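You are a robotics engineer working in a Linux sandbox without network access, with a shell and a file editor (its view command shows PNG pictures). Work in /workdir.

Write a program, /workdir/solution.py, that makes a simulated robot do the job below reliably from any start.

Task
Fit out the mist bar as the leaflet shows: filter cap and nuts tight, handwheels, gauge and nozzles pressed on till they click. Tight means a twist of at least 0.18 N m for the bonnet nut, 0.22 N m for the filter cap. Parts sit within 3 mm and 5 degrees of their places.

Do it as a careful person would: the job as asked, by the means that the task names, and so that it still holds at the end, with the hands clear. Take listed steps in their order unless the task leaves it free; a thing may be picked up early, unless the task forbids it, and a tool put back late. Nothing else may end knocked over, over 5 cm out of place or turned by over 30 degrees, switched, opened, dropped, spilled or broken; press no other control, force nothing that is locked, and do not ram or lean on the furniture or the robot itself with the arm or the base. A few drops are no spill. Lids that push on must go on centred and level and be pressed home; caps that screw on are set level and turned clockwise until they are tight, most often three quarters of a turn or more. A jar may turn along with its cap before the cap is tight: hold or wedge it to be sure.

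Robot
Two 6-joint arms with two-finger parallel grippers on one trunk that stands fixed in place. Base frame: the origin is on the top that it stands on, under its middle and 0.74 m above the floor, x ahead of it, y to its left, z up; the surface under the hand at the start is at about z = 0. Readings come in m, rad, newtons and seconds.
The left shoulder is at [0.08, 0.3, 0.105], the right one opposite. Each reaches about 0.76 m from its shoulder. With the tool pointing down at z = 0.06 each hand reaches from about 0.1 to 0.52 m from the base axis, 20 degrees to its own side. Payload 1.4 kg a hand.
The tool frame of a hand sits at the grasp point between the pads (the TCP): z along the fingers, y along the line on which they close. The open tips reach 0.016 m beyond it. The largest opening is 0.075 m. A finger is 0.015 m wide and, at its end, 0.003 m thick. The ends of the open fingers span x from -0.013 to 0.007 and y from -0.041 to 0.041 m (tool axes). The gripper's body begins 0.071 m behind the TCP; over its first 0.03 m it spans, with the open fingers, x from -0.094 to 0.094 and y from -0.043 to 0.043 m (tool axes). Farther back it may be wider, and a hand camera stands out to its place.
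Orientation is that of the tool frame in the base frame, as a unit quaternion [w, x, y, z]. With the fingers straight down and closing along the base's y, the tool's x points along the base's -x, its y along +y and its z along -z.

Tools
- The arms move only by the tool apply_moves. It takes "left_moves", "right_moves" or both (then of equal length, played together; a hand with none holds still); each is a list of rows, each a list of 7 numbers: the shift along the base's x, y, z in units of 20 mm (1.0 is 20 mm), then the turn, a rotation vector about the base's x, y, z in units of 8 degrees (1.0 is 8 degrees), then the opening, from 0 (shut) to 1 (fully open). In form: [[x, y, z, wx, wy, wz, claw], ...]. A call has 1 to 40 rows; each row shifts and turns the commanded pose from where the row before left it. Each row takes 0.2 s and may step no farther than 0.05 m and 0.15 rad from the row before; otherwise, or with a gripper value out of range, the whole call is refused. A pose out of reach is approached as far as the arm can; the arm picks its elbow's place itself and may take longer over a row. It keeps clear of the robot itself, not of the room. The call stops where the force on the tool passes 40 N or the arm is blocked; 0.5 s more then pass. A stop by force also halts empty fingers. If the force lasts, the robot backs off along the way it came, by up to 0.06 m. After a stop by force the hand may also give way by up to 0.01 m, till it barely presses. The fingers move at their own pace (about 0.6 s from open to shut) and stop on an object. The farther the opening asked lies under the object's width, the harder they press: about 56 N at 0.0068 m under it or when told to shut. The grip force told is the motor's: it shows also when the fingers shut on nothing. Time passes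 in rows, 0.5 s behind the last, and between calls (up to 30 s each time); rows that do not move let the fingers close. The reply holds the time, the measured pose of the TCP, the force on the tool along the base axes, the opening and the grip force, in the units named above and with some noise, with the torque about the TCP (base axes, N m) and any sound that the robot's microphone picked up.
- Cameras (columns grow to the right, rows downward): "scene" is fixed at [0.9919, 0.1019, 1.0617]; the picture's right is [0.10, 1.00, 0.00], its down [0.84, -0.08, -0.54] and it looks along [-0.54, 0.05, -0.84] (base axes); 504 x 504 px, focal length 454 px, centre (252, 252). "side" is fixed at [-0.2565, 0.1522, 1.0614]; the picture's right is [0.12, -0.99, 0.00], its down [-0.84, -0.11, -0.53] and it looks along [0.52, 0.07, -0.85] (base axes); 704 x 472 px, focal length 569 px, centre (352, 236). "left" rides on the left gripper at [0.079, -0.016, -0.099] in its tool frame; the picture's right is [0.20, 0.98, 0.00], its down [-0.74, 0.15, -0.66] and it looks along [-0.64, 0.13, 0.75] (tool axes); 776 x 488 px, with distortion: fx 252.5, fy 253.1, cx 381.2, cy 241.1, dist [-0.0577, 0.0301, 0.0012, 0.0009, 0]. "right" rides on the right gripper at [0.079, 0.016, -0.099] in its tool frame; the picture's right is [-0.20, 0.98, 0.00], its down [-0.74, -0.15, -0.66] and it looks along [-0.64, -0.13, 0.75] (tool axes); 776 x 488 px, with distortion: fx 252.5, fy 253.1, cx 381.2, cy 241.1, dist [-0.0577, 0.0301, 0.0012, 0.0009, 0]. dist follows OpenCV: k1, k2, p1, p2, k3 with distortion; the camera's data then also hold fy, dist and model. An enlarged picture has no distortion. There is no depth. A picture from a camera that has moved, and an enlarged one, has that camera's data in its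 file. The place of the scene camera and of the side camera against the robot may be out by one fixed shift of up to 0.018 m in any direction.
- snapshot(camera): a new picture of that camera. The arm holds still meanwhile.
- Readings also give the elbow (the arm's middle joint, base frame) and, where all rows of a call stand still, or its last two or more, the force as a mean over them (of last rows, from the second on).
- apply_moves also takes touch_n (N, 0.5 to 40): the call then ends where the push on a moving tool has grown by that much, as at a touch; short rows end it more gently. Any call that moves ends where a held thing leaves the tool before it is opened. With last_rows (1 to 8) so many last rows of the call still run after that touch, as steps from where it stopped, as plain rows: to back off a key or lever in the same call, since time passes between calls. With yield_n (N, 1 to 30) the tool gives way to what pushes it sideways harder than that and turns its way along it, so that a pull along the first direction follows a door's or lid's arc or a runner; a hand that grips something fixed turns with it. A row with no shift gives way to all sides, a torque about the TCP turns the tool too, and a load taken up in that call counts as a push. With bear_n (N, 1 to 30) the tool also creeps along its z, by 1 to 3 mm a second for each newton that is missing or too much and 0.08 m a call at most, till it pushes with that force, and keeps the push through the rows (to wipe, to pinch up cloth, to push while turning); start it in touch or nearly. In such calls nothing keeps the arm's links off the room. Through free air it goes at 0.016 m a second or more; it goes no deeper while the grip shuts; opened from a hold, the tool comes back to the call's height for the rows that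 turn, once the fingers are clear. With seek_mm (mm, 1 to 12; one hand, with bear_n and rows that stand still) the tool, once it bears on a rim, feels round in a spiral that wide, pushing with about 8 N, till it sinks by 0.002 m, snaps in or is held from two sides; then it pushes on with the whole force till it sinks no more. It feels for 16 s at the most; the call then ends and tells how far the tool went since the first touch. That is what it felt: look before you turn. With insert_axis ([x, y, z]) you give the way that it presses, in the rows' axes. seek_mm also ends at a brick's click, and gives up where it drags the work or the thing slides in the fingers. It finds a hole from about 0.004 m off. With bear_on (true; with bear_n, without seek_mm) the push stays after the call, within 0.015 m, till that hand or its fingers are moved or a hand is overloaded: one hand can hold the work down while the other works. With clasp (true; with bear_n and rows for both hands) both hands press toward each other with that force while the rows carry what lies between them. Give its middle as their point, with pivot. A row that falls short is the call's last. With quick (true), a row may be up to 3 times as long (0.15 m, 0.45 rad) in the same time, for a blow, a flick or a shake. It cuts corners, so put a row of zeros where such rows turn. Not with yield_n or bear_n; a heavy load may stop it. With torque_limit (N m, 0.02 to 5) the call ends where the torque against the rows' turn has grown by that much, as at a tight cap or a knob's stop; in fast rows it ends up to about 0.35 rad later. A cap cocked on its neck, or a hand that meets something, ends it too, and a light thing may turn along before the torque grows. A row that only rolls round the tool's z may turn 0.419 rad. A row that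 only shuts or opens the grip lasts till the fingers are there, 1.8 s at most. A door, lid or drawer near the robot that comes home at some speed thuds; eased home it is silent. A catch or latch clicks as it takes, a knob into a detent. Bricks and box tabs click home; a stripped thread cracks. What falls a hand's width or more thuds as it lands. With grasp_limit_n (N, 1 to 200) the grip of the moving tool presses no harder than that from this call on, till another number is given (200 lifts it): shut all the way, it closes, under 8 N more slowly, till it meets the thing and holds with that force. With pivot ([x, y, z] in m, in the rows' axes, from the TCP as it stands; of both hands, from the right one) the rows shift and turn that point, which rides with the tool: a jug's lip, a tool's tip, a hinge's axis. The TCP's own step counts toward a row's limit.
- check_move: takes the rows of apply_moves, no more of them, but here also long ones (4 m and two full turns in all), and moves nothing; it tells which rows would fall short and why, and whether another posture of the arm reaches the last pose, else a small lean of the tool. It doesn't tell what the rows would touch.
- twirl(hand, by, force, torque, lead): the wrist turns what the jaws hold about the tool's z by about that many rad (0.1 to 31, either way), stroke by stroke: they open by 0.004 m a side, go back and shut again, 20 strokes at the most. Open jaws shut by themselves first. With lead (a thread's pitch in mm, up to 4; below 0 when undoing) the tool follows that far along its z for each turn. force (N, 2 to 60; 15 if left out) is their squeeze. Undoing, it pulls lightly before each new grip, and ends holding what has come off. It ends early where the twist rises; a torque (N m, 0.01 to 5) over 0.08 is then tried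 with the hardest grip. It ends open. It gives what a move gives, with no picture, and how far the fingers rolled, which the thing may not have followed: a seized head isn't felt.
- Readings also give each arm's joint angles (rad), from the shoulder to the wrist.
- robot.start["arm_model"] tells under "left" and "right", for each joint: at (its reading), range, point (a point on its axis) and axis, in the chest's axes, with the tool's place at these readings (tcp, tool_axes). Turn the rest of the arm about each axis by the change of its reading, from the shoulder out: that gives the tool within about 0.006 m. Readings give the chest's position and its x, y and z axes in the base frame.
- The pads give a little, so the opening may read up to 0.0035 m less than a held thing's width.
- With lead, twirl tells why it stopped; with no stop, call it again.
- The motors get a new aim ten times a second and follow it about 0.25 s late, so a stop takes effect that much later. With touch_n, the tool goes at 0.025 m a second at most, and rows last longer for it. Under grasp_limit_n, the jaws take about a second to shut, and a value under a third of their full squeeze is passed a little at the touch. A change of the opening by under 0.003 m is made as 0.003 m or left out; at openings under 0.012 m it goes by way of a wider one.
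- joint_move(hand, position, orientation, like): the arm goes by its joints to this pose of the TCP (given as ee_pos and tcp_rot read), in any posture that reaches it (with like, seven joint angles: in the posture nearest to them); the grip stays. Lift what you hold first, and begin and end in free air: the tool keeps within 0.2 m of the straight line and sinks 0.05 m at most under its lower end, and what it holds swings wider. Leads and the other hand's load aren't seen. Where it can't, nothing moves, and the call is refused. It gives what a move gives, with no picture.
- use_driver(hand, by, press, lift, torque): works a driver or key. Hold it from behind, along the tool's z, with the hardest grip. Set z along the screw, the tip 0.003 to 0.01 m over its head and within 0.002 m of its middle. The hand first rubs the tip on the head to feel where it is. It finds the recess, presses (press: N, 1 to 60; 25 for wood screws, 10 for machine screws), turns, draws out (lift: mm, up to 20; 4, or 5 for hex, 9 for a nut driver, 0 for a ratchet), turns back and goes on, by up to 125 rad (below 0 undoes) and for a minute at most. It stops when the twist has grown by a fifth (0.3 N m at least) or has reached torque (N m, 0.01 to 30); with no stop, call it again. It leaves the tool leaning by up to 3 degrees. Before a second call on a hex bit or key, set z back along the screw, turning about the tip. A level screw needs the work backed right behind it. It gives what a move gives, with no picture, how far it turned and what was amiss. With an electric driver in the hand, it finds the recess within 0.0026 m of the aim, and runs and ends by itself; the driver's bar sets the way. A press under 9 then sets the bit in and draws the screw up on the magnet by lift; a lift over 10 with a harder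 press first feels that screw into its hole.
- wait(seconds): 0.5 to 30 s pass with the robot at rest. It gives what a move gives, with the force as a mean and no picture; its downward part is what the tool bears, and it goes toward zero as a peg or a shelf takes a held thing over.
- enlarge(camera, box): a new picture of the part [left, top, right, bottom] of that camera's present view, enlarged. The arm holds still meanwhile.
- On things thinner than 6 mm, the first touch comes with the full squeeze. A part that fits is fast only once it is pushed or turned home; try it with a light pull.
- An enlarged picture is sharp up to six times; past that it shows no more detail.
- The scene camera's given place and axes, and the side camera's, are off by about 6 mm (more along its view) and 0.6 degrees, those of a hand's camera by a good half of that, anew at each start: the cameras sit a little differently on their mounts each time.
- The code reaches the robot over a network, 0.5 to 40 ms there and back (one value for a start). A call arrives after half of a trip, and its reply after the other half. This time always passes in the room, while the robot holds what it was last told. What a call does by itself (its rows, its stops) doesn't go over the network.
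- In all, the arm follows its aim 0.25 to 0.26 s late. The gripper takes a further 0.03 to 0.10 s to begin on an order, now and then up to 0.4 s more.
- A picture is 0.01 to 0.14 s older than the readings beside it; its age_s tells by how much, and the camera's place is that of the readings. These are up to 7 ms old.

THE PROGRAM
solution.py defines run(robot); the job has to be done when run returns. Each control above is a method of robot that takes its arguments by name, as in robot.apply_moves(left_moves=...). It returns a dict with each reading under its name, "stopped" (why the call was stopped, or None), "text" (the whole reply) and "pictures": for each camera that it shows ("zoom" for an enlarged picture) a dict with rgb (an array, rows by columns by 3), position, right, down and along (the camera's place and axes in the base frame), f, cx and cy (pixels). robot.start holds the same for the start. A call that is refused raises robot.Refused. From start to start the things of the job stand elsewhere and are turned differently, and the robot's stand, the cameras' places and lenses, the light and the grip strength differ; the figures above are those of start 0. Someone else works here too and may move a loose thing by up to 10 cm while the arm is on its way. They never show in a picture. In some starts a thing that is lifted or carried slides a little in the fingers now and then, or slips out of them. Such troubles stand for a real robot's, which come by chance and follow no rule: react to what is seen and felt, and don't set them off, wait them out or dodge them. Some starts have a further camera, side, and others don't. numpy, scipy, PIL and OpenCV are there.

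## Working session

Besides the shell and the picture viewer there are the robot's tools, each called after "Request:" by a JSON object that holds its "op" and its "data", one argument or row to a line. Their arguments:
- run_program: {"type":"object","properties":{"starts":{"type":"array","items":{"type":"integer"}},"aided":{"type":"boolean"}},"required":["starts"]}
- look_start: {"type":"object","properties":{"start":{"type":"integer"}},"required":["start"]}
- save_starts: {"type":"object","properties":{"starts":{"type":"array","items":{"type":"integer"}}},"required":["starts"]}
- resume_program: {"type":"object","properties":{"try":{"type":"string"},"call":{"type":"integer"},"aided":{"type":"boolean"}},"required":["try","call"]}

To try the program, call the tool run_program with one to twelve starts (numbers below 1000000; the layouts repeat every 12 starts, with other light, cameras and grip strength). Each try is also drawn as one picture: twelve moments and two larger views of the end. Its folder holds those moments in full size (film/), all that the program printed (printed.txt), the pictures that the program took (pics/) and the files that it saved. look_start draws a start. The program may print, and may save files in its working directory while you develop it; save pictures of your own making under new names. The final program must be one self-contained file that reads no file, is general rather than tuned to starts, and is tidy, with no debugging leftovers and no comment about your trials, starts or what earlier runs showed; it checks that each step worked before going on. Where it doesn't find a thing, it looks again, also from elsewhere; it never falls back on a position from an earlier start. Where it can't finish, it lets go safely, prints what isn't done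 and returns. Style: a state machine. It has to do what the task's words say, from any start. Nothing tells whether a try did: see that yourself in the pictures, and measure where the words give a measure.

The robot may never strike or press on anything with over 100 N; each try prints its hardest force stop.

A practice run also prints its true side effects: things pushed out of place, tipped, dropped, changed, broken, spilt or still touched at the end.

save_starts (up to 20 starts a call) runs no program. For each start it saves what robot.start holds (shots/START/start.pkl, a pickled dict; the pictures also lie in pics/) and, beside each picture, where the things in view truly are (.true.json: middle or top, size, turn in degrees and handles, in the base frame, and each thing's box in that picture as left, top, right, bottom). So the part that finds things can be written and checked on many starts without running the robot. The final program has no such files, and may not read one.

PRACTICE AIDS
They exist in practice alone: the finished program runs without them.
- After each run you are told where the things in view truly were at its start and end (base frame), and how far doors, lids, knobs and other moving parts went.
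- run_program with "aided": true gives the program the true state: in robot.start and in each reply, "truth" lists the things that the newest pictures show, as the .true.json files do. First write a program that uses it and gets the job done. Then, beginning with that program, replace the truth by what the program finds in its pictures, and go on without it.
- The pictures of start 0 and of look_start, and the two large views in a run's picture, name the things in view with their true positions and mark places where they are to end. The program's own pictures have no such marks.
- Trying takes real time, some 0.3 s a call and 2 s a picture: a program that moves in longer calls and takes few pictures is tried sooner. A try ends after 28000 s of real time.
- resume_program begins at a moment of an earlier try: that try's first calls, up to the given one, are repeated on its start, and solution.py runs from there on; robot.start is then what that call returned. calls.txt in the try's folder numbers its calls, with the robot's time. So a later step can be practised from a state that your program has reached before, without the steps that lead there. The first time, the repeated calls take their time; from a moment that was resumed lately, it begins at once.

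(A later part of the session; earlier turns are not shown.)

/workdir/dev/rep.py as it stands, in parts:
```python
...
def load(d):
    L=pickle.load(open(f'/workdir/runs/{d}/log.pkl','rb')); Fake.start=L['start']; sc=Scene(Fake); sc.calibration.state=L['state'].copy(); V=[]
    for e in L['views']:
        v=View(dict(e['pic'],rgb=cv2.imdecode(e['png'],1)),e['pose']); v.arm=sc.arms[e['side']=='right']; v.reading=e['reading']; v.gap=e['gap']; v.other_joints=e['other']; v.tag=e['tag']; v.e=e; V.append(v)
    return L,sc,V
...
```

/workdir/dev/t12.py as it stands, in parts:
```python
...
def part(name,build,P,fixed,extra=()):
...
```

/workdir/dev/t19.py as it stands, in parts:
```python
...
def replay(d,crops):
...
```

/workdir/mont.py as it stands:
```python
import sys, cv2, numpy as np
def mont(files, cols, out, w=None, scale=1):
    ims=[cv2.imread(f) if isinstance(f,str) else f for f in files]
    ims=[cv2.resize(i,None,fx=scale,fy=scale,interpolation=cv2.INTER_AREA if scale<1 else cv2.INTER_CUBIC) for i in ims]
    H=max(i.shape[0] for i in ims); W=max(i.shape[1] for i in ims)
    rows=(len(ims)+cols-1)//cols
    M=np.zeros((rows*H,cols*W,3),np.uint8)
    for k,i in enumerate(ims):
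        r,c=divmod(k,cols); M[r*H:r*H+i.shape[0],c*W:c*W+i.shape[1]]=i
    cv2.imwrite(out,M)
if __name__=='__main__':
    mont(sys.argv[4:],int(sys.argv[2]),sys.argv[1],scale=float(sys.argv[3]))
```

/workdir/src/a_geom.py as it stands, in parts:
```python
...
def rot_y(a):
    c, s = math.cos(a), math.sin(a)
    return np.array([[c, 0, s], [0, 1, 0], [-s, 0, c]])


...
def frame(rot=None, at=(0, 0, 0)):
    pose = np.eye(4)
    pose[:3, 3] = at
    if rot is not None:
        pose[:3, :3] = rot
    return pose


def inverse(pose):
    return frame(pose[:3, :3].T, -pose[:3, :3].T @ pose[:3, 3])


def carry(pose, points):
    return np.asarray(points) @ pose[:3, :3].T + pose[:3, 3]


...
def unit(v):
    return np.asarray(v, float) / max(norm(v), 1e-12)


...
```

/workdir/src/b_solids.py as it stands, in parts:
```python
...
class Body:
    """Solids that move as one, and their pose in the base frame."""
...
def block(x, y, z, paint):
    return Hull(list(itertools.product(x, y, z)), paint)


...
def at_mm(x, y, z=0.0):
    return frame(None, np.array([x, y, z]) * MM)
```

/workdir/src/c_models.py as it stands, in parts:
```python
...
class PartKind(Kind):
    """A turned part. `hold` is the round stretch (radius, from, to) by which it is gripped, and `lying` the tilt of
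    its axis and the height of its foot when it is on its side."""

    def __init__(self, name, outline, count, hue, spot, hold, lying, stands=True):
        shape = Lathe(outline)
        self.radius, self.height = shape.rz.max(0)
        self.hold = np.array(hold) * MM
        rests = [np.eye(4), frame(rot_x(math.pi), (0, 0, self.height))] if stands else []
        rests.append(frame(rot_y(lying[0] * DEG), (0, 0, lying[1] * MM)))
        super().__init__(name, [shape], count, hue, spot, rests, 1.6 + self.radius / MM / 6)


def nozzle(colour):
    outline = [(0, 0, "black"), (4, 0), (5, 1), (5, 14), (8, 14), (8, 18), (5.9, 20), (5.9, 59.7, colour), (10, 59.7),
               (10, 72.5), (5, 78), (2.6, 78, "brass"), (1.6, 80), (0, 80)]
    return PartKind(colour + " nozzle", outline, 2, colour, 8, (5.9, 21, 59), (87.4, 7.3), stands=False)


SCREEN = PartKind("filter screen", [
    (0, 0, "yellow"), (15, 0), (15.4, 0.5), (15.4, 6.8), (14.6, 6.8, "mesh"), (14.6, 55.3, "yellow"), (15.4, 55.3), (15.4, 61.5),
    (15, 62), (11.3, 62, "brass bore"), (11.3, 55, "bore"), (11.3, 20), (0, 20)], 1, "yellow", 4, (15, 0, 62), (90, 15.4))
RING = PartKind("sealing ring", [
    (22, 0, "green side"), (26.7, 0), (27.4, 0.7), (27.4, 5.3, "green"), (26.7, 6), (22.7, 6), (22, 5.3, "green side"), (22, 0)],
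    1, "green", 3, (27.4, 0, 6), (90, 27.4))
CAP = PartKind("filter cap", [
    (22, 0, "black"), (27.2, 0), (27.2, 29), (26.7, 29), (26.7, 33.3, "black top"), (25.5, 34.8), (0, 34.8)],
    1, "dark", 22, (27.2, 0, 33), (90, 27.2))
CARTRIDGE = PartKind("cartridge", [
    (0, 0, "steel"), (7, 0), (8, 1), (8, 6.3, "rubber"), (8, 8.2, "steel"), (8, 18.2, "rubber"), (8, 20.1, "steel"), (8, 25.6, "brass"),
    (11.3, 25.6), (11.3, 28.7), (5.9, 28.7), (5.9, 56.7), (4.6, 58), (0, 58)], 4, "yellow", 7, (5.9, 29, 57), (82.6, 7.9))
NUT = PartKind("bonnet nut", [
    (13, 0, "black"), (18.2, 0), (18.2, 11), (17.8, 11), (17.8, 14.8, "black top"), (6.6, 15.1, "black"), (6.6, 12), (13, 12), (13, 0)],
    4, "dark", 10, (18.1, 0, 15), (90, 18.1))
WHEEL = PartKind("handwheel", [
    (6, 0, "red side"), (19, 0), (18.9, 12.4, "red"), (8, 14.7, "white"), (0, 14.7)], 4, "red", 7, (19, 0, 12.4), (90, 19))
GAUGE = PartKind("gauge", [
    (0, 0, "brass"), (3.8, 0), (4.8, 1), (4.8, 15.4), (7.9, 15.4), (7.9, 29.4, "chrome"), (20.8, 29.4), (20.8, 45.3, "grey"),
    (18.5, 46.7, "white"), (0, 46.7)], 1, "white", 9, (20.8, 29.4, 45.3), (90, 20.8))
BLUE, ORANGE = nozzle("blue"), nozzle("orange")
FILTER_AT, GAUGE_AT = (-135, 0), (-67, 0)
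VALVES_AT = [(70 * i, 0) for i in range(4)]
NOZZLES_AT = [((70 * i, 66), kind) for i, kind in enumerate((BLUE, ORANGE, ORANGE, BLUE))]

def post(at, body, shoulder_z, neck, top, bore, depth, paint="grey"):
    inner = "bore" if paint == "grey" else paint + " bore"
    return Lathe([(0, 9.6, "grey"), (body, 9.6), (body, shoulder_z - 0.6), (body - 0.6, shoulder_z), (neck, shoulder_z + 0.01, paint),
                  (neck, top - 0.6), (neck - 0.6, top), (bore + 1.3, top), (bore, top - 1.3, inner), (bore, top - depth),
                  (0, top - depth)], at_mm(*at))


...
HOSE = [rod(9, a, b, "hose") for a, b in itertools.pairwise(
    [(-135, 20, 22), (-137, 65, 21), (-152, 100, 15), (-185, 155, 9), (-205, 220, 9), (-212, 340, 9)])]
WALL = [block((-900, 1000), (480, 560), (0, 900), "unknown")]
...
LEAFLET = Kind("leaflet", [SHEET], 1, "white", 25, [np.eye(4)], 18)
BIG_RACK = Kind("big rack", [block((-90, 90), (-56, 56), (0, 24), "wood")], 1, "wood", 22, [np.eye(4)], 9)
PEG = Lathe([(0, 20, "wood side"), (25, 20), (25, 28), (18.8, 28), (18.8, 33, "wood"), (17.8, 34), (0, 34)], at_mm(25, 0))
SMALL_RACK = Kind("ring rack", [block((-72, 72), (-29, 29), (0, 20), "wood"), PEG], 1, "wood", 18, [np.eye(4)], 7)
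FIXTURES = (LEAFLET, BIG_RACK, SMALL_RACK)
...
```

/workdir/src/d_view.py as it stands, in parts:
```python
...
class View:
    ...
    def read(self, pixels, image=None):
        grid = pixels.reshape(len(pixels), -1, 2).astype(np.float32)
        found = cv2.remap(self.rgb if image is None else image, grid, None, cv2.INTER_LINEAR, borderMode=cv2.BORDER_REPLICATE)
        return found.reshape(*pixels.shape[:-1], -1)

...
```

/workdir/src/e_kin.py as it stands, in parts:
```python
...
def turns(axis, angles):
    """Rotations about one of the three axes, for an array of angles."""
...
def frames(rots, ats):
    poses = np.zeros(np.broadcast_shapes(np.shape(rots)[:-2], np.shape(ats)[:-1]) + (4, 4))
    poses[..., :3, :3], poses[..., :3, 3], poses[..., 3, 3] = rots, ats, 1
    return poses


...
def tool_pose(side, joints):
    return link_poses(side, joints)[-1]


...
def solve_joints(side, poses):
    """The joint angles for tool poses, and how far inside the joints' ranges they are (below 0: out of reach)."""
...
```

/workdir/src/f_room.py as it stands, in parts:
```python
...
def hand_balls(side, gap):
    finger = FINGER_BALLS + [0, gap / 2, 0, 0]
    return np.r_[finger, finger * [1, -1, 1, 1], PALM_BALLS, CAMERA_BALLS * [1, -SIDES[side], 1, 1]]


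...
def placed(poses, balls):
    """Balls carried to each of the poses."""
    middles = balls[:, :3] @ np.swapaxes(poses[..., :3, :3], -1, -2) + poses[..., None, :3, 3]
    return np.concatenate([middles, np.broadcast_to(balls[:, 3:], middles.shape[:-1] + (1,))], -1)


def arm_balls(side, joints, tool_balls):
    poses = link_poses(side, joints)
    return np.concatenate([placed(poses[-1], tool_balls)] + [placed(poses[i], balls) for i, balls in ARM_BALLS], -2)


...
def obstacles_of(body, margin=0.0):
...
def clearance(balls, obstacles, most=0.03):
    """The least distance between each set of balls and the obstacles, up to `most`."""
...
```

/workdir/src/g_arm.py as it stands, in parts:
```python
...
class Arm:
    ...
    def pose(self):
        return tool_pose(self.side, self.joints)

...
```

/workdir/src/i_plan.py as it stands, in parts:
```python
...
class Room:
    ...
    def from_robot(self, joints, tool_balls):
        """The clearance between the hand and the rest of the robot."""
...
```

```bash
cd /workdir && cat src/i_plan.py src/j_job.py solution.py dev/lib.py dev/spy.py dev/rep.py dev/t19.py
```

```text
# ---------------------------------------------------------------- routes

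PARKED = np.array([0, -0.72, 1.85, 1.44, 0, 0])


class Room:
    """What one arm has to keep clear of."""

    def __init__(self, scene, arm, leave_out=()):
        self.scene, self.arm, self.side = scene, arm, arm.side
        other = scene.other(arm)
        links = link_poses(other.side, other.joints)
        robot = [Body(STAND, np.eye(4)), Body(ARM_FOOT, frame(None, shoulder(other.side) * [1, 1, 0])),
                 Body(PALM + WRIST + fingers(OPEN), links[-1])] + [Body(solids, links[i]) for i, solids in LIMBS]
        self.robot = [obstacle for body in robot for obstacle in obstacles_of(body, 3 * MM)]
        self.foot = obstacles_of(Body(ARM_FOOT, frame(None, shoulder(arm.side) * [1, 1, 0])), 3 * MM)
        bar = scene.bar
        self.things = obstacles_of(Body(BAR, bar)) + obstacles_of(Body(HOSE + WALL, bar), 3 * MM)
        for thing in scene.fitted:
            self.things += [] if thing in leave_out else obstacles_of(Body(thing.solids, bar @ thing.pose))
        for thing in scene.loose:
            self.things += [] if thing in leave_out else obstacles_of(thing, 0.6 * thing.blur + 2 * MM * (thing.kind is LEAFLET))
        if not scene.all_of(LEAFLET):
            self.things += obstacles_of(Body(LEAFLET.solids, bar @ at_mm(40, 150)), 0.04) + obstacles_of(Body(LEAFLET.solids, bar @ at_mm(40, 220)), 0.06)

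    def from_robot(self, joints, tool_balls):
        """The clearance between the hand and the rest of the robot."""
        links = link_poses(self.side, joints)
        hand = placed(links[-1], tool_balls)
        local = (hand[..., :3] - links[1][..., None, :3, 3]) @ links[1][..., :3, :3]
        local[..., 2] -= np.clip(local[..., 2], 0, 0.26)
        own = (np.linalg.norm(local, axis=-1) - hand[..., 3] - 0.05).min(-1)
        return np.minimum(own, np.minimum(clearance(hand, self.foot, 0.05), clearance(arm_balls(self.side, joints, tool_balls), self.robot, 0.05)))

    def clear(self, joints, tool_balls):
        """The clearance of each set of joint angles from things, and its height over the table."""
        balls = arm_balls(self.side, joints, tool_balls)
        return (np.minimum(clearance(balls, self.things), self.from_robot(joints, tool_balls)),
                height_over_table(balls[..., :len(tool_balls), :]) - self.scene.floor)

    def tool_balls(self):
        arm = self.arm
        balls = hand_balls(self.side, max(arm.gap, arm.opening))
        return np.r_[balls, placed(arm.held.in_tool, part_balls(arm.held.kind))] if arm.held else balls

    def route(self, start, goal):
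        """Joint angles to pass on a free way between two sets of them, or None."""
        balls, chance = self.tool_balls(), np.random.default_rng(0)
        ends = np.array([start, goal])
        spare, places = np.minimum(*self.clear(ends, balls)), tool_pose(self.side, ends)[:, :3, 3]

        def free(a, b):
            joints = np.linspace(a, b, 2 + int(np.abs(b - a) @ [40, 40, 35, 20, 15, 10]))
            away = np.linalg.norm(tool_pose(self.side, joints)[:, None, :3, 3] - places, axis=-1)
            needed = np.minimum((spare - 1.5 * MM + 0.15 * away).min(1), 0.022)
            return (np.minimum(joints - LOWEST, HIGHEST - joints) > -0.03).all() and (np.minimum(*self.clear(joints, balls)) > needed).all()

        if free(start, goal):
            return [goal]
        exits = [[], []]
        for attempt in range(70):
            for end, found, others in zip(ends, exits, exits[::-1]):
                via = end - [0, 0.12 * (attempt + 1), 0, 0, 0, 0] if attempt < 4 else (
                    end + (PARKED * [0, 1, 1, 1, 1, 1] + end * [1, 0, 0, 0, 0, 0] - end) * chance.uniform(0, 0.9)
                    + chance.normal(size=6) * [0.2, 0.15, 0.3, 0.2, 0.2, 0.3] - [0, 0.1, 0.15, 0, 0, 0])
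                via = np.clip(via, LOWEST + 0.03, HIGHEST - 0.03)
                if free(end, via):
                    found.append(via)
                    for across in [ends[int(found is exits[0])]] + others[-3:]:
                        if free(via, across):
                            path = [via, across] if found is exits[0] else [across, via]
                            return [q for q in path if q is not start and norm(q - start) > 1e-9 and norm(q - goal) > 1e-9] + [goal]
        return None

    def travel(self, goal, before=(), after=(), **options):
        """Takes the arm to joint angles by a free way, between other legs. Tells whether it got there."""
        arm = self.arm
        start = np.atleast_2d(before[-1][0])[-1] if before else arm.joints
        vias = self.route(start, goal)
        if vias is None:
            return False
        legs = [*before, *((via, FAST) for via in vias), *after]
        corners = np.array([arm.joints] + [np.atleast_2d(path)[-1] for path, _ in legs])
        dense = np.concatenate([np.linspace(a, b, 9)[1:] for a, b in zip(corners, corners[1:])])
        if self.from_robot(dense, self.tool_balls()).min() < 0.04 and not arm.reaches(dense):
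            return False
        return arm.follow(*legs, **options)

    def outlooks(self, chance, count=400):
        """Postures, high and clear of everything, from which the hand may look at the table."""
        joints = chance.uniform([-1.7, -0.6, 0.6, 0.6, -0.7, -1.9], [1.7, 1.0, 2.3, 1.45, 0.7, 1.9], (count, 6))
        joints = joints[tool_pose(self.side, joints)[:, 2, 2] < -0.45]
        beside, height = self.clear(joints, self.tool_balls())
        return joints[(beside > 0.028) & (height > 0.025) & (height + self.scene.floor > 0.1)]

    def camera_view(self, joints):
        return View(self.arm.lens, tool_pose(self.side, joints) @ self.arm.camera_in_tool())


# ---------------------------------------------------------------- the job

class Survey:
    """Looks round: finds the bar, calibrates the arms on it and finds the loose things."""

    def __init__(self, scene):
        self.scene, self.chance, self.views = scene, np.random.default_rng(1), []

    def find_bar(self):
        scene = self.scene
        for arm in scene.arms:
            arm.follow((PARKED, FAST), rest=3)
        for swing in (0, 0.5, -0.5, 1.0, -1.0):
            for arm in scene.arms:
                if swing:
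                    arm.follow((PARKED + [swing, 0, 0, 0, 0, 0], FAST), rest=3)
                self.views.append(scene.look(arm))
            if scene.spot_bar(self.views[-2:]):
                return True
        return False

    def bar_outlooks(self, room, count):
        """Postures that show the bar from near and differ from one another as much as can be."""
        marks = carry(self.scene.bar, np.array([(x, y, 40) for x, y in VALVES_AT + [FILTER_AT, GAUGE_AT] + [at for at, _ in NOZZLES_AT]]) * MM)
        joints = room.outlooks(self.chance, 1500)
        worth = np.array([sight_of(room.camera_view(q), marks).sum() for q in joints])
        joints = joints[np.argsort(-worth)[:max(count, min(8 * count, (worth > 0.55 * worth.max()).sum()))]]
        chosen = [joints[0]]
        while len(chosen) < min(count, len(joints)):
            apart = np.linalg.norm((joints[:, None] - chosen) * [1, 1, 1, 1.5, 1.5, 0.5], axis=-1).min(1)
            chosen.append(joints[np.argmax(apart)])
        return chosen[:1] + sorted(chosen[1:], key=lambda q: q[5])

    def calibrate(self):
        """Learns each arm's errors from its fingers and from views of the bar."""
        scene, finger_views, bar_views = self.scene, [], []
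        arms = sorted(scene.arms, key=lambda arm: norm(shoulder(arm.side) - scene.bar[:3, 3]))
        for arm, count in zip(arms, (7, 3)):
            for joints in self.bar_outlooks(Room(scene, arm), count):
                if Room(scene, arm).travel(joints, rest=4):
                    bar_views.append(scene.look(arm))
                    if sum(view.arm is arm for view in finger_views) < 3:
                        finger_views.append(scene.look(arm, carry(arm.pose, [(0, -0.04, 0.01), (0, 0.04, 0.01), (0, 0, -0.04)])))
                        scene.see_fingers(finger_views[-1])
                    scene.see_bar(bar_views[-1])
            Room(scene, arm).travel(PARKED)
        scene.calibration.loosen()
        for view in finger_views:
            scene.see_fingers(view)
        sound = sum(scene.see_bar(view) is not None for view in bar_views)
        for groups in ((FIXTURES,), (FIXTURES, PARTS)):
            for view in bar_views:
                scene.see_bar(view)
                scene.notice(view, groups)
        return sound >= 4

    def look_further(self):
        """Takes the picture that shows the most of what hasn't been seen well. Tells whether there was one to take."""
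        scene = self.scene
        cells, options = carry(scene.bar, CELLS), []
        for arm in scene.arms:
            room = Room(scene, arm)
            for joints in room.outlooks(self.chance) if not arm.held else ():
                options.append((sight_of(room.camera_view(joints), cells) @ scene.unseen / (4 + np.abs(joints - arm.joints).max()), arm, joints))
        for _, arm, joints in sorted(options, key=lambda option: -option[0])[:12]:
            if Room(scene, arm).travel(joints, rest=3):
                view = scene.look(arm)
                scene.see_bar(view)
                scene.notice(view)
                return True
        return False
import sys; sys.path.insert(0,'/workdir/dev')
from lib import *
import time
from spy import *
def run(robot):
    R=Spy(robot); t0=time.time(); sc=Scene(R); sv=Survey(sc); store=[]
    look=sc.look
    def look2(arm,points=None,margin=.01):
        v=look(arm,points,margin); keep_view(v,'full' if points is None else 'zoom',store,sc); return v
    sc.look=look2
    try:
        print('bar',sv.find_bar(),'cal',sv.calibrate())
        for i in range(9): sv.look_further()
        print([len(sc.all_of(k)) for k in FIXTURES+PARTS],round(time.time()-t0),round(R.spent))
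    finally:
        pickle.dump(dict(views=store,log=R.log,start=robot.start,state=sc.calibration.state),open('log.pkl','wb'))
import glob,sys,pickle,os
sys.path[:0]=['/workdir/dev','/workdir']
for _f in sorted(glob.glob('/workdir/src/*.py')): exec(compile(open(_f).read(),_f,'exec'))
np.set_printoptions(precision=4,suppress=True,linewidth=170)
"""Practice-only instrumentation."""
import pickle,time,cv2,numpy as np
class Spy:
    def __init__(s,robot): s.robot=robot; s.start=robot.start; s.Refused=robot.Refused; s.log=[]; s.n=0; s.t=0; s.spent=0; s.last=robot.start
    def __getattr__(s,name):
        def call(**k):
            t=time.time(); r=getattr(s.robot,name)(**k); s.spent+=time.time()-t; s.n+=1; s.t=r.get('time_s',s.t); s.last=r
            s.log.append(dict(n=s.n,name=name,args=k,r={a:b for a,b in r.items() if a not in('pictures',)}))
            return r
        return call
def keep_view(view,tag,store,scene):
    p={k:v for k,v in view.picture.items() if k!='rgb'}
    store.append(dict(tag=tag,pic=p,png=cv2.imencode('.png',view.picture['rgb'])[1],pose=view.pose.copy(),side=view.arm.side,reading=view.reading,gap=view.gap,other=view.other_joints,state=scene.calibration.state.copy()))
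from barmodel import *
import json,time
class Fake:
    class Refused(Exception): pass
def load(d):
    L=pickle.load(open(f'/workdir/runs/{d}/log.pkl','rb')); Fake.start=L['start']; sc=Scene(Fake); sc.calibration.state=L['state'].copy(); V=[]
    for e in L['views']:
        v=View(dict(e['pic'],rgb=cv2.imdecode(e['png'],1)),e['pose']); v.arm=sc.arms[e['side']=='right']; v.reading=e['reading']; v.gap=e['gap']; v.other_joints=e['other']; v.tag=e['tag']; v.e=e; V.append(v)
    return L,sc,V
def bgr(v): return v.picture['rgb'][:,:,::-1].copy()
from rep import *
def truth_of(s): return json.load(open(f'/workdir/shots/{s%12}/pics/000_scene.true.json'))['things']
def replay(d,crops):
    L,sc,V=load(d); T=truth_of(int(d.split('start')[1])); t0=time.time(); cur=[None]; meas=sc.measure
    def m2(view,thing,others):
        ok=meas(view,thing,others)
        if ok and not hasattr(thing,'born'): thing.born=(view,thing.pose.copy(),cur[0])
        return ok
    sc.measure=m2; hist=[]
    F=[v for v in V if v.tag=='full']; F=F[[v.tag for v in V].index('zoom')-1:]
    for v in F[:10]: sc.see_bar(v); sc.notice(v,(FIXTURES,))
    for i,v in enumerate(F):
        cur[0]=i; sc.see_bar(v); sc.notice(v); hist.append(sum(min(len(sc.all_of(k)),k.count) for k in PARTS+FIXTURES))
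    errs=[]; bad=[]
    for t in sc.loose:
        c=[norm(t.middle-x['centre']) for x in T if all(w in x['name'] for w in t.kind.name.split())]
        if c and min(c)<.02: errs.append(min(c)); t.ok=True
        else: t.ok=False; bad.append(t)
    miss=[(x['name'],x['centre']) for x in T if not any(t.ok and norm(t.middle-x['centre'])<.02 for t in sc.loose)]
    print(d,'t%.0f'%(time.time()-t0),[len(sc.all_of(k)) for k in FIXTURES+PARTS],'err',np.round(np.percentile(errs,[50,100])*1e3,1),'found by view',hist,'missing',miss)
    for t in bad:
        if len(sc.all_of(t.kind))==t.kind.count and t.kind in FIXTURES+(CAP,GAUGE) and '-a' not in sys.argv: continue
        v,pose,i=t.born; im=overlay(v,[Outline(v,Body(t.solids,pose),[],3)]); (u,w),=v.project(carry(pose,t.kind.middle))[0]; r=int(np.clip(1.5*t.kind.reach*v.f/v.project(carry(pose,t.kind.middle))[1][0],40,200))
        im=cv2.resize(cv2.getRectSubPix(im,(2*r,2*r),(float(u),float(w))),(150,150),interpolation=cv2.INTER_AREA); cv2.putText(im,f'{t.kind.name[-6:]} {"L" if t.lying else "U" if t.pose[2,2]>0 else "D"} v{i} s{t.sightings}',(2,12),0,.42,(0,0,255)); crops.append(im)
    return sc
if __name__=='__main__':
    crops=[]
    for d in sys.argv[1:]:
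        if d[0]!='-': replay(d,crops)
    if crops: mont(crops[:60],10,'/workdir/v/m.png')
```

View /workdir/start0/pics/000_side.png

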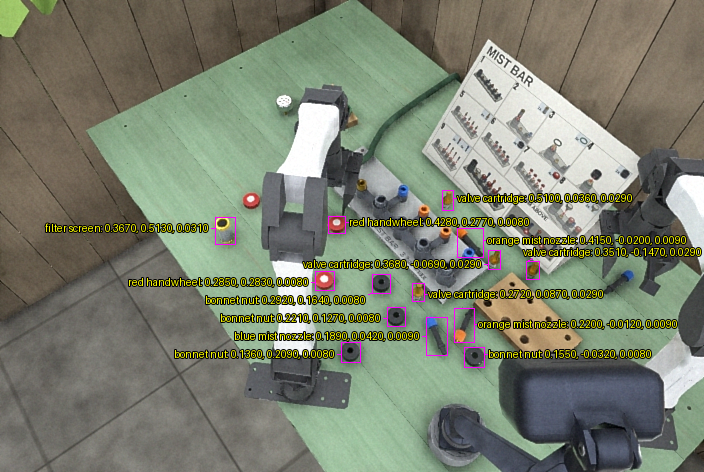

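```bash
cd /workdir && cat dev/barmodel.py | head -60; cat dev/t21.py; python3 -c "
import json
t=json.load(open('shots/0/pics/000_scene.true.json'))
print(t.keys())
for x in t['things']: print({k:v for k,v in x.items() if k!='box'})
"
```

```text
import sys,pickle,glob; sys.path.insert(0,'/workdir/dev')
from lib import *
import kin
sys.path.insert(0,'/workdir')
from mont import mont
np.set_printoptions(precision=4,suppress=True,linewidth=170)
BP=dict(pitch=70,gx=-60,fx=-120,sy=57,pz=8,px0=-155,px1=245,py0=-40,py1=78,vr=17,vz=42,nr=12.5,nz=56,vb=8.5,sr=11,sz=34,cr=10,cz=48,cb=5,
        gr=11,gz=36,gcr=10,gcz=50,gb=5,pr=11,ph=22,br=7,bh=20,fr=26,fz=60,fnr=19,fnz=80,fb=15,pe=235)
def bar(P):
    g=type('P',(),P); S=[block((g.px0,g.px1),(g.py0,g.py1),(0,g.pz),'plate'),rod(g.pr,(g.fx,0,g.ph),(g.pe,0,g.ph),'grey')]
    def neck(r,z,nr,nz,b,d,at): return Lathe([(0,g.pz,'grey'),(r,g.pz),(r,z-.6),(r-.6,z),(nr,z),(nr,nz-.6),(nr-.6,nz),(b+1.2,nz),(b,nz-1.2,'bore'),(b,nz-d),(0,nz-d)],at)
    def sock(r,z,cr,cz,b,c,at): return Lathe([(0,g.pz,'grey'),(r,g.pz),(r,z),(cr,z,c),(cr,cz-.6),(cr-.6,cz),(b+1.4,cz),(b,cz-1.4,c+' bore'),(b,cz-14),(0,cz-14)],at)
    S+=[neck(g.fr,g.fz,g.fnr,g.fnz,g.fb,45,at_mm(g.fx,0)),sock(g.gr,g.gz,g.gcr,g.gcz,g.gb,'brass',at_mm(g.gx,0))]
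    for i,c in enumerate(('blue','orange','orange','blue')):
        x=i*g.pitch; S+=[neck(g.vr,g.vz,g.nr,g.nz,g.vb,20,at_mm(x,0)),sock(g.sr,g.sz,g.cr,g.cz,g.cb,c,at_mm(x,g.sy)),rod(g.br,(x,10,g.bh),(x,g.sy,g.bh),'grey')]
    return S
def grip(gap,paint='unknown'):
    S=[]
    for s in (1,-1):
        g=gap/2*1e3
        S.append(Hull([(x,s*(g+y),z) for x,y,z in [(10,-2,19),(-10,-2,19),(10,5,19),(-10,5,19),(12,-2,-62),(12,33,-62),(-75,-2,-58),(-75,33,-58)]],paint))
    S.append(block((-97,12),(-75,75),(-95,-56),paint)); return S
def overlay(view,outs,scale=1):
    im=view.rgb[:,:,::-1].astype(np.uint8).copy()
    if scale!=1: im=cv2.resize(im,None,fx=scale,fy=scale,interpolation=cv2.INTER_CUBIC)
    for o in outs:
        good=np.ones(len(o.pixels),bool) if not hasattr(o,'good') else o.good
        for p,g in zip(o.pixels,good): cv2.circle(im,tuple(int(v) for v in ((p+.5)*scale-.5)*8),8,(0,255,255) if g else (255,0,255),-1,cv2.LINE_AA,3)
    return im
def undist(p):
    if p.get('dist') is None: return p
    Km=np.array([[p['f'],0,p['cx']-.5],[0,p['fy'],p['cy']-.5],[0,0,1]]); K2=Km.copy(); K2[1,1]=p['f']
    q=dict(p); q['rgb']=cv2.undistort(p['rgb'],Km,np.array(p['dist']),None,K2); return q
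def loadrun(d):
    out=[]
    for e in pickle.load(open(d+'/log.pkl','rb')):
        if 'file' in e:
            (c,p),=e['pics'].items(); p=dict(p); p['rgb']=cv2.imread(f"{d}/{e['file']}.png")[:,:,::-1].copy(); e['pic']=undist(p); e['cam']=e['args']['camera']
            e['view']=View(e['pic'],kin.campose(p)); out.append(e)
    return out
def refine(P,keys,build,items,reach,prior=3.0):
    """items: list of [view,pose,others,group]; one pose per group. Joint Gauss-Newton step on shape params and poses."""
    groups=sorted({it[3] for it in items}); nk=len(keys); A=[];b=[];W=[]
    S0=build(P); Sd=[build({**P,k:P[k]+0.01}) for k in keys]
    for v,M,others,g in items:
        o=Outline(v,Body(S0,M),others,4.0)
        if len(o.index)<10: continue
        sc=v.f/np.median(v.project(o.points)[1]); off,clear=o.search(v,max(2,reach*MM*sc))
        J=np.zeros((len(off),nk+6*len(groups))); eye=v.pose[:3,3]
        for k in range(nk):
            pts=contours_of(Body(Sd[k],M),eye)[0]
            if len(pts)!=len(contours_of(Body(S0,M),eye)[0]): continue
            dp=pts[o.index]-o.points; dp[np.linalg.norm(dp,axis=1)>1e-4]=0
            J[:,k]=((v.project(o.points+dp)[0]-o.pixels)*o.across).sum(1)/0.01
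        gi=nk+6*groups.index(g)
        for k in range(6):
            s=np.zeros(6); s[k]=1e-5; J[:,gi+k]=((v.project(carry(stepped(M,s)@inverse(M),o.points))[0]-o.pixels)*o.across).sum(1)/1e-5
        A.append(J);b.append(off);W.append(clear*o.weight)
    A=np.concatenate(A);b=np.concatenate(b);W=np.concatenate(W); x=np.zeros(A.shape[1])
    pr=np.r_[np.full(nk,1/prior**2),np.tile([1/.005**2]*3+[1/.02**2]*3,len(groups))]
from t19 import *
RUNS=['013_start0','013_start5']+[f'014_start{s}' for s in (1,2,4,7,8,11)]
def views(d):
    L,sc,V=load(d); F=[v for v in V if v.tag=='full']; F=F[[v.tag for v in V].index('zoom')-1:]
    for v in F: sc.see_bar(v)
    return L,sc,F
if __name__=='__main__':
  out=[]
  for d in RUNS:
    L,sc,F=views(d); xx,yy=np.meshgrid(np.arange(-.48,.56,.00135),np.arange(.36,-.1,-.00135)); P=carry(sc.bar,np.c_[xx.ravel(),yy.ravel(),np.full(xx.size,.02)]); best=np.zeros(len(P)); im=np.zeros((len(P),3))
    for v in F:
        uv,z=v.project(P); tw=v.pose[:3,3]-P; w=sight_of(v,P)*(tw[:,2]/np.linalg.norm(tw,axis=1))**3; m=w>best; best[m]=w[m]
        c=cv2.remap(v.rgb,uv.reshape(*xx.shape,2).astype(np.float32),None,cv2.INTER_LINEAR).reshape(-1,3); im[m]=c[m]
    im=im.reshape(*xx.shape,3)[:,:,::-1].clip(0,255).astype(np.uint8).copy()
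    for x in np.arange(-.45,.55,.05):
        cv2.putText(im,'%d'%round(x*100),(int((x+.48)/.00135)-8,12),0,.35,(0,0,255))
        for y in np.arange(-.05,.36,.05): cv2.circle(im,(int((x+.48)/.00135),int((.36-y)/.00135)),1,(255,0,255),-1)
    for s in HOSE: cv2.circle(im,(int((s.pose[0,3]+.48)/.00135),int((.36-s.pose[1,3])/.00135)),3,(0,255,255),-1)
    cv2.putText(im,d,(5,330),0,.5,(0,0,255)); out.append(im)
  mont(out,2,'/workdir/v/m.png')
dict_keys(['time_s', 'things'])
{'name': 'valve cartridge', 'centre': [0.51, 0.036, 0.029], 'size': [0.023, 0.023, 0.058], 'yaw': -9.0, 'tilt': 0, 'foot_top_z': [0.0, 0.058]}
{'name': 'valve cartridge', 'centre': [0.272, 0.087, 0.029], 'size': [0.023, 0.023, 0.058], 'yaw': 44.0, 'tilt': 0, 'foot_top_z': [0.0, 0.058]}
{'name': 'valve cartridge', 'centre': [0.351, -0.147, 0.029], 'size': [0.023, 0.023, 0.058], 'yaw': -65.0, 'tilt': 0, 'foot_top_z': [0.0, 0.058]}
{'name': 'valve cartridge', 'centre': [0.368, -0.069, 0.029], 'size': [0.023, 0.023, 0.058], 'yaw': 32.0, 'tilt': 0, 'foot_top_z': [0.0, 0.058]}
{'name': 'filter screen', 'centre': [0.367, 0.513, 0.031], 'size': [0.031, 0.031, 0.062], 'yaw': -134.0, 'tilt': 0, 'foot_top_z': [0.0, 0.062]}
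{'name': 'sealing ring', 'centre': [0.75, 0.312, 0.031], 'size': [0.055, 0.055, 0.006], 'yaw': -146.0, 'tilt': 0, 'foot_top_z': [0.028, 0.034]}
{'name': 'bonnet nut', 'centre': [0.292, 0.164, 0.008], 'size': [0.036, 0.036, 0.016], 'yaw': -31.0, 'tilt': 0, 'foot_top_z': [0.0, 0.016]}
{'name': 'red handwheel', 'centre': [0.285, 0.283, 0.008], 'size': [0.038, 0.038, 0.015], 'yaw': 165.0, 'tilt': 0, 'foot_top_z': [0.0, 0.015]}
{'name': 'blue mist nozzle', 'centre': [0.189, 0.042, 0.009], 'size': [0.02, 0.02, 0.08], 'yaw': 128.0, 'tilt': 88, 'foot_top_z': [-0.005, 0.022]}
{'name': 'bonnet nut', 'centre': [0.221, 0.127, 0.008], 'size': [0.036, 0.036, 0.016], 'yaw': 142.0, 'tilt': 0, 'foot_top_z': [0.0, 0.016]}
{'name': 'red handwheel', 'centre': [0.522, 0.398, 0.008], 'size': [0.038, 0.038, 0.015], 'yaw': 20.0, 'tilt': 0, 'foot_top_z': [0.0, 0.015]}
{'name': 'orange mist nozzle', 'centre': [0.415, -0.02, 0.009], 'size': [0.02, 0.02, 0.08], 'yaw': -139.0, 'tilt': 87, 'foot_top_z': [-0.003, 0.021]}
{'name': 'bonnet nut', 'centre': [0.155, -0.032, 0.008], 'size': [0.036, 0.036, 0.016], 'yaw': -79.0, 'tilt': 0, 'foot_top_z': [0.0, 0.016]}
{'name': 'red handwheel', 'centre': [0.428, 0.277, 0.008], 'size': [0.038, 0.038, 0.015], 'yaw': 141.0, 'tilt': 0, 'foot_top_z': [0.0, 0.015]}
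{'name': 'orange mist nozzle', 'centre': [0.22, -0.012, 0.009], 'size': [0.02, 0.02, 0.08], 'yaw': -20.0, 'tilt': 87, 'foot_top_z': [-0.003, 0.021]}
{'name': 'bonnet nut', 'centre': [0.136, 0.209, 0.008], 'size': [0.036, 0.036, 0.016], 'yaw': 161.0, 'tilt': 0, 'foot_top_z': [0.0, 0.016]}
```

```bash
cd /workdir
git init -q 2>/dev/null; printf 'runs\nshots\nv\npics\nstart0\n__pycache__\n*.pkl\n' > .gitignore; git add -A >/dev/null 2>&1; git -c user.name=a -c user.email=a@b commit -qm ctx3 2>&1 | tail -1
mv src/j_job.py src/k_survey.py
python3 - <<'EOF'
import re
p='/workdir/src/c_models.py'; s=open(p).read()
s=s.replace('''    """A turned part. `hold` is the round stretch (radius, from, to) by which it is gripped, and `lying` the tilt of
    its axis and the height of its foot when it is on its side."""

    def __init__(self, name, outline, count, hue, spot, hold, lying, stands=True):''','''    """A turned part. `holds` are the round stretches (radius, from, to) by which it is gripped, and `lying` the tilt
    of its axis and the height of its foot when it is on its side."""

    def __init__(self, name, outline, count, hue, spot, holds, lying, stands=True):''')
s=s.replace("self.hold = np.array(hold) * MM","self.holds = np.array(holds) * MM")
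s=s.replace("8, (5.9, 21, 59), (87.4","8, [(5.9, 21, 59), (10, 59.7, 72.5)], (87.4")
s=s.replace("4, (15, 0, 62), (90","4, [(15.3, 0, 62)], (90").replace("3, (27.4, 0, 6), (90","3, [(27.4, 0, 6)], (90").replace("22, (27.2, 0, 33), (90","22, [(27.2, 0, 33)], (90")
s=s.replace("7, (5.9, 29, 57), (82.6","7, [(5.9, 29, 57), (8, 1, 25)], (82.6").replace("10, (18.1, 0, 15), (90","10, [(18.1, 0, 15)], (90").replace("7, (19, 0, 12.4), (90","7, [(19, 0, 12.4)], (90").replace("9, (20.8, 29.4, 45.3), (90","9, [(20.8, 29.4, 45.3)], (90")
s=s.replace("(-185, 155, 9), (-205, 220, 9), (-212, 340, 9)","(-196, 155, 9), (-215, 220, 9), (-222, 340, 9)")
s=s.replace("block((-90, 90), (-56, 56), (0, 24)","block((-94, 94), (-55, 55), (0, 24)")
s=s.replace("(0, 34)], at_mm(25, 0))","(0, 34)], at_mm(30, 0))").replace("block((-72, 72), (-29, 29), (0, 20)","block((-70, 70), (-31, 31), (0, 20)")
s=s.replace('''def post(at''','''class Seat:
    """Where a part goes: its place on the bar, the heights of its foot at which it clears what stands there, enters
    and is home, and whether it is laid in, pressed or screwed (with the twist that makes it tight)."""

    def __init__(self, kind, at, over, entry, home, fixing, twist=0.0):
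        self.kind, self.pose, self.fixing, self.twist = kind, at_mm(*at, home), fixing, twist
        self.over, self.entry, self.home = over * MM, entry * MM, home * MM


STEPS = [[Seat(SCREEN, FILTER_AT, 84, 84, 39, "lay")], [Seat(RING, FILTER_AT, 101, 84, 64.5, "lay")],
         [Seat(CAP, FILTER_AT, 101, 84, 70.5, "screw", 0.22)], [Seat(CARTRIDGE, at, 64, 64, 38.5, "lay") for at in VALVES_AT],
         [Seat(NUT, at, 96.5, 84.5, 55, "screw", 0.18) for at in VALVES_AT], [Seat(WHEEL, at, 96.5, 96.5, 85, "press") for at in VALVES_AT],
         [Seat(GAUGE, GAUGE_AT, 54, 54, 38.6, "press")], [Seat(kind, at, 48, 48, 34, "press") for at, kind in NOZZLES_AT]]


def post(at''')
open(p,'w').write(s)
EOF
cat > src/j_grasp.py <<'EOF'


# ---------------------------------------------------------------- grasps

PAD = np.array([(6.5, 15.5), (-6.5, 15.5), (-29.6, -12.6), (6.5, -12.6)]) * MM
SPINS = np.arange(36) * 10 * DEG
RISE = 0.035


class Grasps:
    """The ways to hold a kind by its round side: its pose in the tool, its width there, the tool's tilt against its
    axis, and a cost that grows as the touch gets shorter."""

    def __init__(self, kind):
        found, own = [], obstacles_of(Body(kind.solids, np.eye(4)))
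        edges = np.roll(PAD, -1, 0) - PAD
        for radius, low, high in kind.holds:
            wider = [drum for drum in own if drum.half[0] > radius + 1.5 * MM]
            heights = np.linspace(low + 2 * MM, high, 3 + int((high - low) / 0.012))
            for tilt, height, depth in itertools.product(np.arange(-180, 180, 7.5) * DEG, heights, (0.008, 0.011)):
                in_tool = frame(rot_y(math.pi + tilt), (0, 0, depth)) @ frame(None, (0, 0, -height))
                lines = carry(in_tool, [[(x, 0, z) for z in np.arange(low + 0.25 * MM, high, 0.5 * MM)] for x in (-2 * MM, 0, 2 * MM)])
                inward = (lines[..., None, 2] - PAD[:, 1]) * edges[:, 0] - (lines[..., None, 0] - PAD[:, 0]) * edges[:, 1]
                touch = (inward > 0).all(-1).sum(1).min() * 0.5 * MM
                hand = placed(inverse(in_tool), hand_balls("left", 2 * radius))
                if touch >= min(7 * MM, 0.7 * (high - low)) and clearance(hand, wider) > 2 * MM < clearance(hand[2 * len(FINGER_BALLS):], own):
                    found.append((in_tool, 2 * radius, tilt, 3 * (1 - min(touch / min(0.018, high - low), 1)) + 0.4 * (depth > 0.01)))
        self.in_tool, self.width, self.tilt, self.cost = map(np.array, zip(*found))
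        self.tools = frames(turns(2, SPINS), np.zeros(3)) @ np.linalg.inv(self.in_tool)[:, None]


grasps_of = functools.cache(Grasps)


def shortfall(value, least, enough):
    """A cost of 0 for a value that is enough, rising to 1 at the least, and endless below that."""
    return np.where(value < least, np.inf, (np.maximum(enough - value, 0) / (enough - least)) ** 2)


def levelled(pose):
    """The same pose of a turned part, spun so that its y is level."""
    across = np.cross(UP, pose[:3, 2]) if abs(pose[2, 2]) < 0.95 else np.cross(pose[:3, 2], [1, 0, 0])
    return frame(np.c_[np.cross(unit(across), pose[:3, 2]), unit(across), pose[:3, 2]], pose[:3, 3])


def tool_costs(room, tools, opening, rise, wanted=True):
    """What it costs to bring the hand straight down to each of some poses: endless where it can't be done."""
    costs, hand = np.full(tools.shape[:-2], np.inf), hand_balls(room.side, opening)
    index = np.nonzero((tools[..., 2, 2] < -0.1) & wanted)
    (low, inside), (high, above) = (solve_joints(room.side, tools[index] + frame(np.zeros((3, 3)), UP * by) * [[1], [1], [1], [0]]) for by in (0, rise))
    cost = 3 * shortfall(np.minimum(inside, above + 0.01), 0.03, 0.15)
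    live = np.flatnonzero(np.isfinite(cost))
    tips = hand[:, 2] > -0.008
    heights = tools[index][live, 2, :3] @ hand[:, :3].T + tools[index][live, 2, 3:] - hand[:, 3]
    cost[live] += 1.5 * shortfall(heights[:, tips].min(1), 0, 3 * MM) + 2 * shortfall(heights[:, ~tips].min(1), 2.5 * MM, 8 * MM)
    for joints in (low, high):
        live = np.flatnonzero(np.isfinite(cost))
        if len(live):
            cost[live] += 4 * shortfall(clearance(placed(tool_pose(room.side, joints[live]), hand[tips]), room.things, 6 * MM), 0.5 * MM, 6 * MM)
        live = np.flatnonzero(np.isfinite(cost))
        if len(live):
            cost[live] += 4 * shortfall(clearance(arm_balls(room.side, joints[live], hand[~tips]), room.things, 0.012), 2.5 * MM, 0.012)
    live = np.flatnonzero(np.isfinite(cost))
    if len(live):
        cost[live] += 4 * shortfall(room.from_robot(low[live], hand[::3]), 0, 0.03)
    costs[index] = cost
    return costs


class Station:
    """A pose of a part at which an arm takes it or lets it go, and the cost of each grasp and spin there."""

    def __init__(self, room, kind, pose, spare, rise=RISE, wanted=None):
        self.arm, self.grasps, self.pose = room.arm, grasps_of(kind), levelled(pose)
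        self.opening, self.rise = min(2 * kind.radius + spare, OPEN), rise
        self.tools = self.pose @ self.grasps.tools
        self.costs = tool_costs(room, self.tools, self.opening, rise, True if wanted is None else wanted[:, None])
        self.costs += 6 * self.tools[..., 2, 1] ** 2

    @property
    def best(self):
        return self.costs.min(1)

    def tool(self, grasp):
        return self.tools[grasp, np.argmin(self.costs[grasp])]


def seat_station(room, seat, wanted=None):
    """The station at a seat. There the tool should stand steeply, and for a thread have room to turn clockwise."""
    home = room.scene.bar @ seat.pose
    station = Station(room, seat.kind, home, 0.008, seat.over - seat.home + 0.012, wanted)
    station.costs += 2.5 * station.grasps.tilt[:, None] ** 2
    if seat.fixing == "screw":
        ahead = np.cumprod([np.roll(station.costs < 9, step, 1) for step in range(13)], 0)
        station.stroke = (ahead.sum(0) - 1) * SPINS[1]
        station.costs = station.costs + 5 * shortfall(station.stroke, 25 * DEG, 120 * DEG)
    return station
EOF
cat > dev/t22.py <<'EOF'
"""Builds test scenes (survey + truth) for the planner."""
from t19 import *
import ckpt
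out={}
for d in ['013_start0','013_start5']+[f'014_start{s}' for s in (1,2,4,7,8,11)]:
    sc=replay(d,[]); s=int(d.split('start')[1]); ckpt.save(sc,f'/workdir/dev/scene{s}.pkl')
EOF
cat > dev/ckpt.py <<'EOF'
"""Pickles job state, keeping the identity of module constants."""
import pickle,lib,numpy as np
def table():
    t={}
    for k in lib.FIXTURES+lib.PARTS: t['k'+k.name]=k; t['s'+k.name]=k.solids
    for i,st in enumerate(lib.STEPS):
        for j,s in enumerate(st): t[f'seat{i}{j}']=s
    return t
def save(obj,path):
    ids={id(v):k for k,v in table().items()}
    class P(pickle.Pickler):
        def persistent_id(s,o):
            if id(o) in ids: return ids[id(o)]
            if type(o).__name__=='Spy' or getattr(o,'__name__','')=='Fake': return 'robot'
            if isinstance(o,lib.View) or (callable(o) and type(o).__name__=='function' and '<locals>' in o.__qualname__): return 'none'
            if isinstance(o,np.ndarray) and o.dtype==np.uint8 and o.ndim==3: return 'img%d,%d'%o.shape[:2]
            if isinstance(o,lib.Grasps): return 'g'+[k.name for k in lib.PARTS if lib.grasps_of(k) is o][0]
    P(open(path,'wb')).dump(obj)
def load(path,robot=None):
    t=table()
    class U(pickle.Unpickler):
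        def persistent_load(s,k):
            if k=='robot': return robot
            if k=='none': return None
            if k.startswith('img'): return np.zeros((*map(int,k[3:].split(',')),3),np.uint8)
            if k[0]=='g': return lib.grasps_of(t['k'+k[1:]])
            return t[k]
    return U(open(path,'rb')).load()
EOF
cd dev && time python3 t22.py 2>&1 | cut -c1-330
```

```text
bash: line 189: git: command not found
013_start0 t28 [1, 1, 1, 4, 1, 2, 0, 4, 1, 1, 1, 5] err [ 5.5 10.6] found by view [18, 17, 18, 18, 18, 18, 18, 20, 20, 20, 20, 20, 20, 22, 22, 22, 21, 21, 21] missing [('filter screen', [0.367, 0.513, 0.031])]
013_start5 t30 [1, 1, 1, 4, 2, 2, 1, 4, 1, 2, 1, 5] err [11.  19.8] found by view [15, 16, 17, 17, 17, 18, 18, 19, 19, 19, 21, 20, 21, 22, 22, 22, 23, 23, 23] missing []
014_start1 t26 [1, 1, 1, 4, 2, 2, 0, 4, 1, 1, 1, 5] err [4.8 8.2] found by view [10, 12, 12, 17, 18, 18, 19, 19, 21, 21, 21, 21, 23, 23, 23, 23, 22, 22, 22] missing [('filter screen', [0.453, 0.348, 0.031])]
014_start2 t31 [1, 1, 1, 4, 2, 2, 1, 4, 1, 1, 1, 6] err [11.6 15.6] found by view [16, 21, 21, 20, 21, 21, 21, 22, 21, 22, 22, 22, 22, 22, 22, 22, 23, 23, 23] missing []
014_start4 t39 [0, 1, 1, 4, 2, 2, 1, 4, 7, 1, 1, 13] err [ 8.5 13.3] found by view [14, 17, 18, 21, 21, 21, 21, 22, 21, 21, 21, 21, 21, 21, 21, 22, 22, 22, 22] missing []
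014_start7 t26 [1, 1, 1, 4, 2, 2, 1, 4, 1, 1, 1, 4] err [5.2 9.4] found by view [16, 17, 17, 18, 19, 19, 19, 19, 20, 20, 21, 21, 21, 22, 22, 22, 23, 23, 23] missing []
014_start8 t36 [1, 1, 1, 4, 2, 2, 1, 5, 1, 2, 1, 4] err [ 6.9 13.5] found by view [14, 15, 18, 18, 18, 19, 19, 20, 20, 21, 22, 23, 23, 23, 23, 23, 23, 23, 23] missing []
014_start11 t34 [1, 1, 1, 3, 2, 2, 1, 4, 2, 1, 1, 4] err [14.9 20. ] found by view [14, 17, 19, 19, 19, 19, 20, 21, 22, 23, 23, 22, 22, 22, 22, 22, 22, 22, 22] missing [('valve cartridge', [0.802, -0.44, 0.029]), ('valve cartridge', [0.682, -0.376, 0.029]), ('blue mist nozzle', [0.543, -0.333, 0.009]), ('bonnet nut', [0.314, -0.
real	4m12.305s
user	7m5.257s
sys	0m9.212s
```

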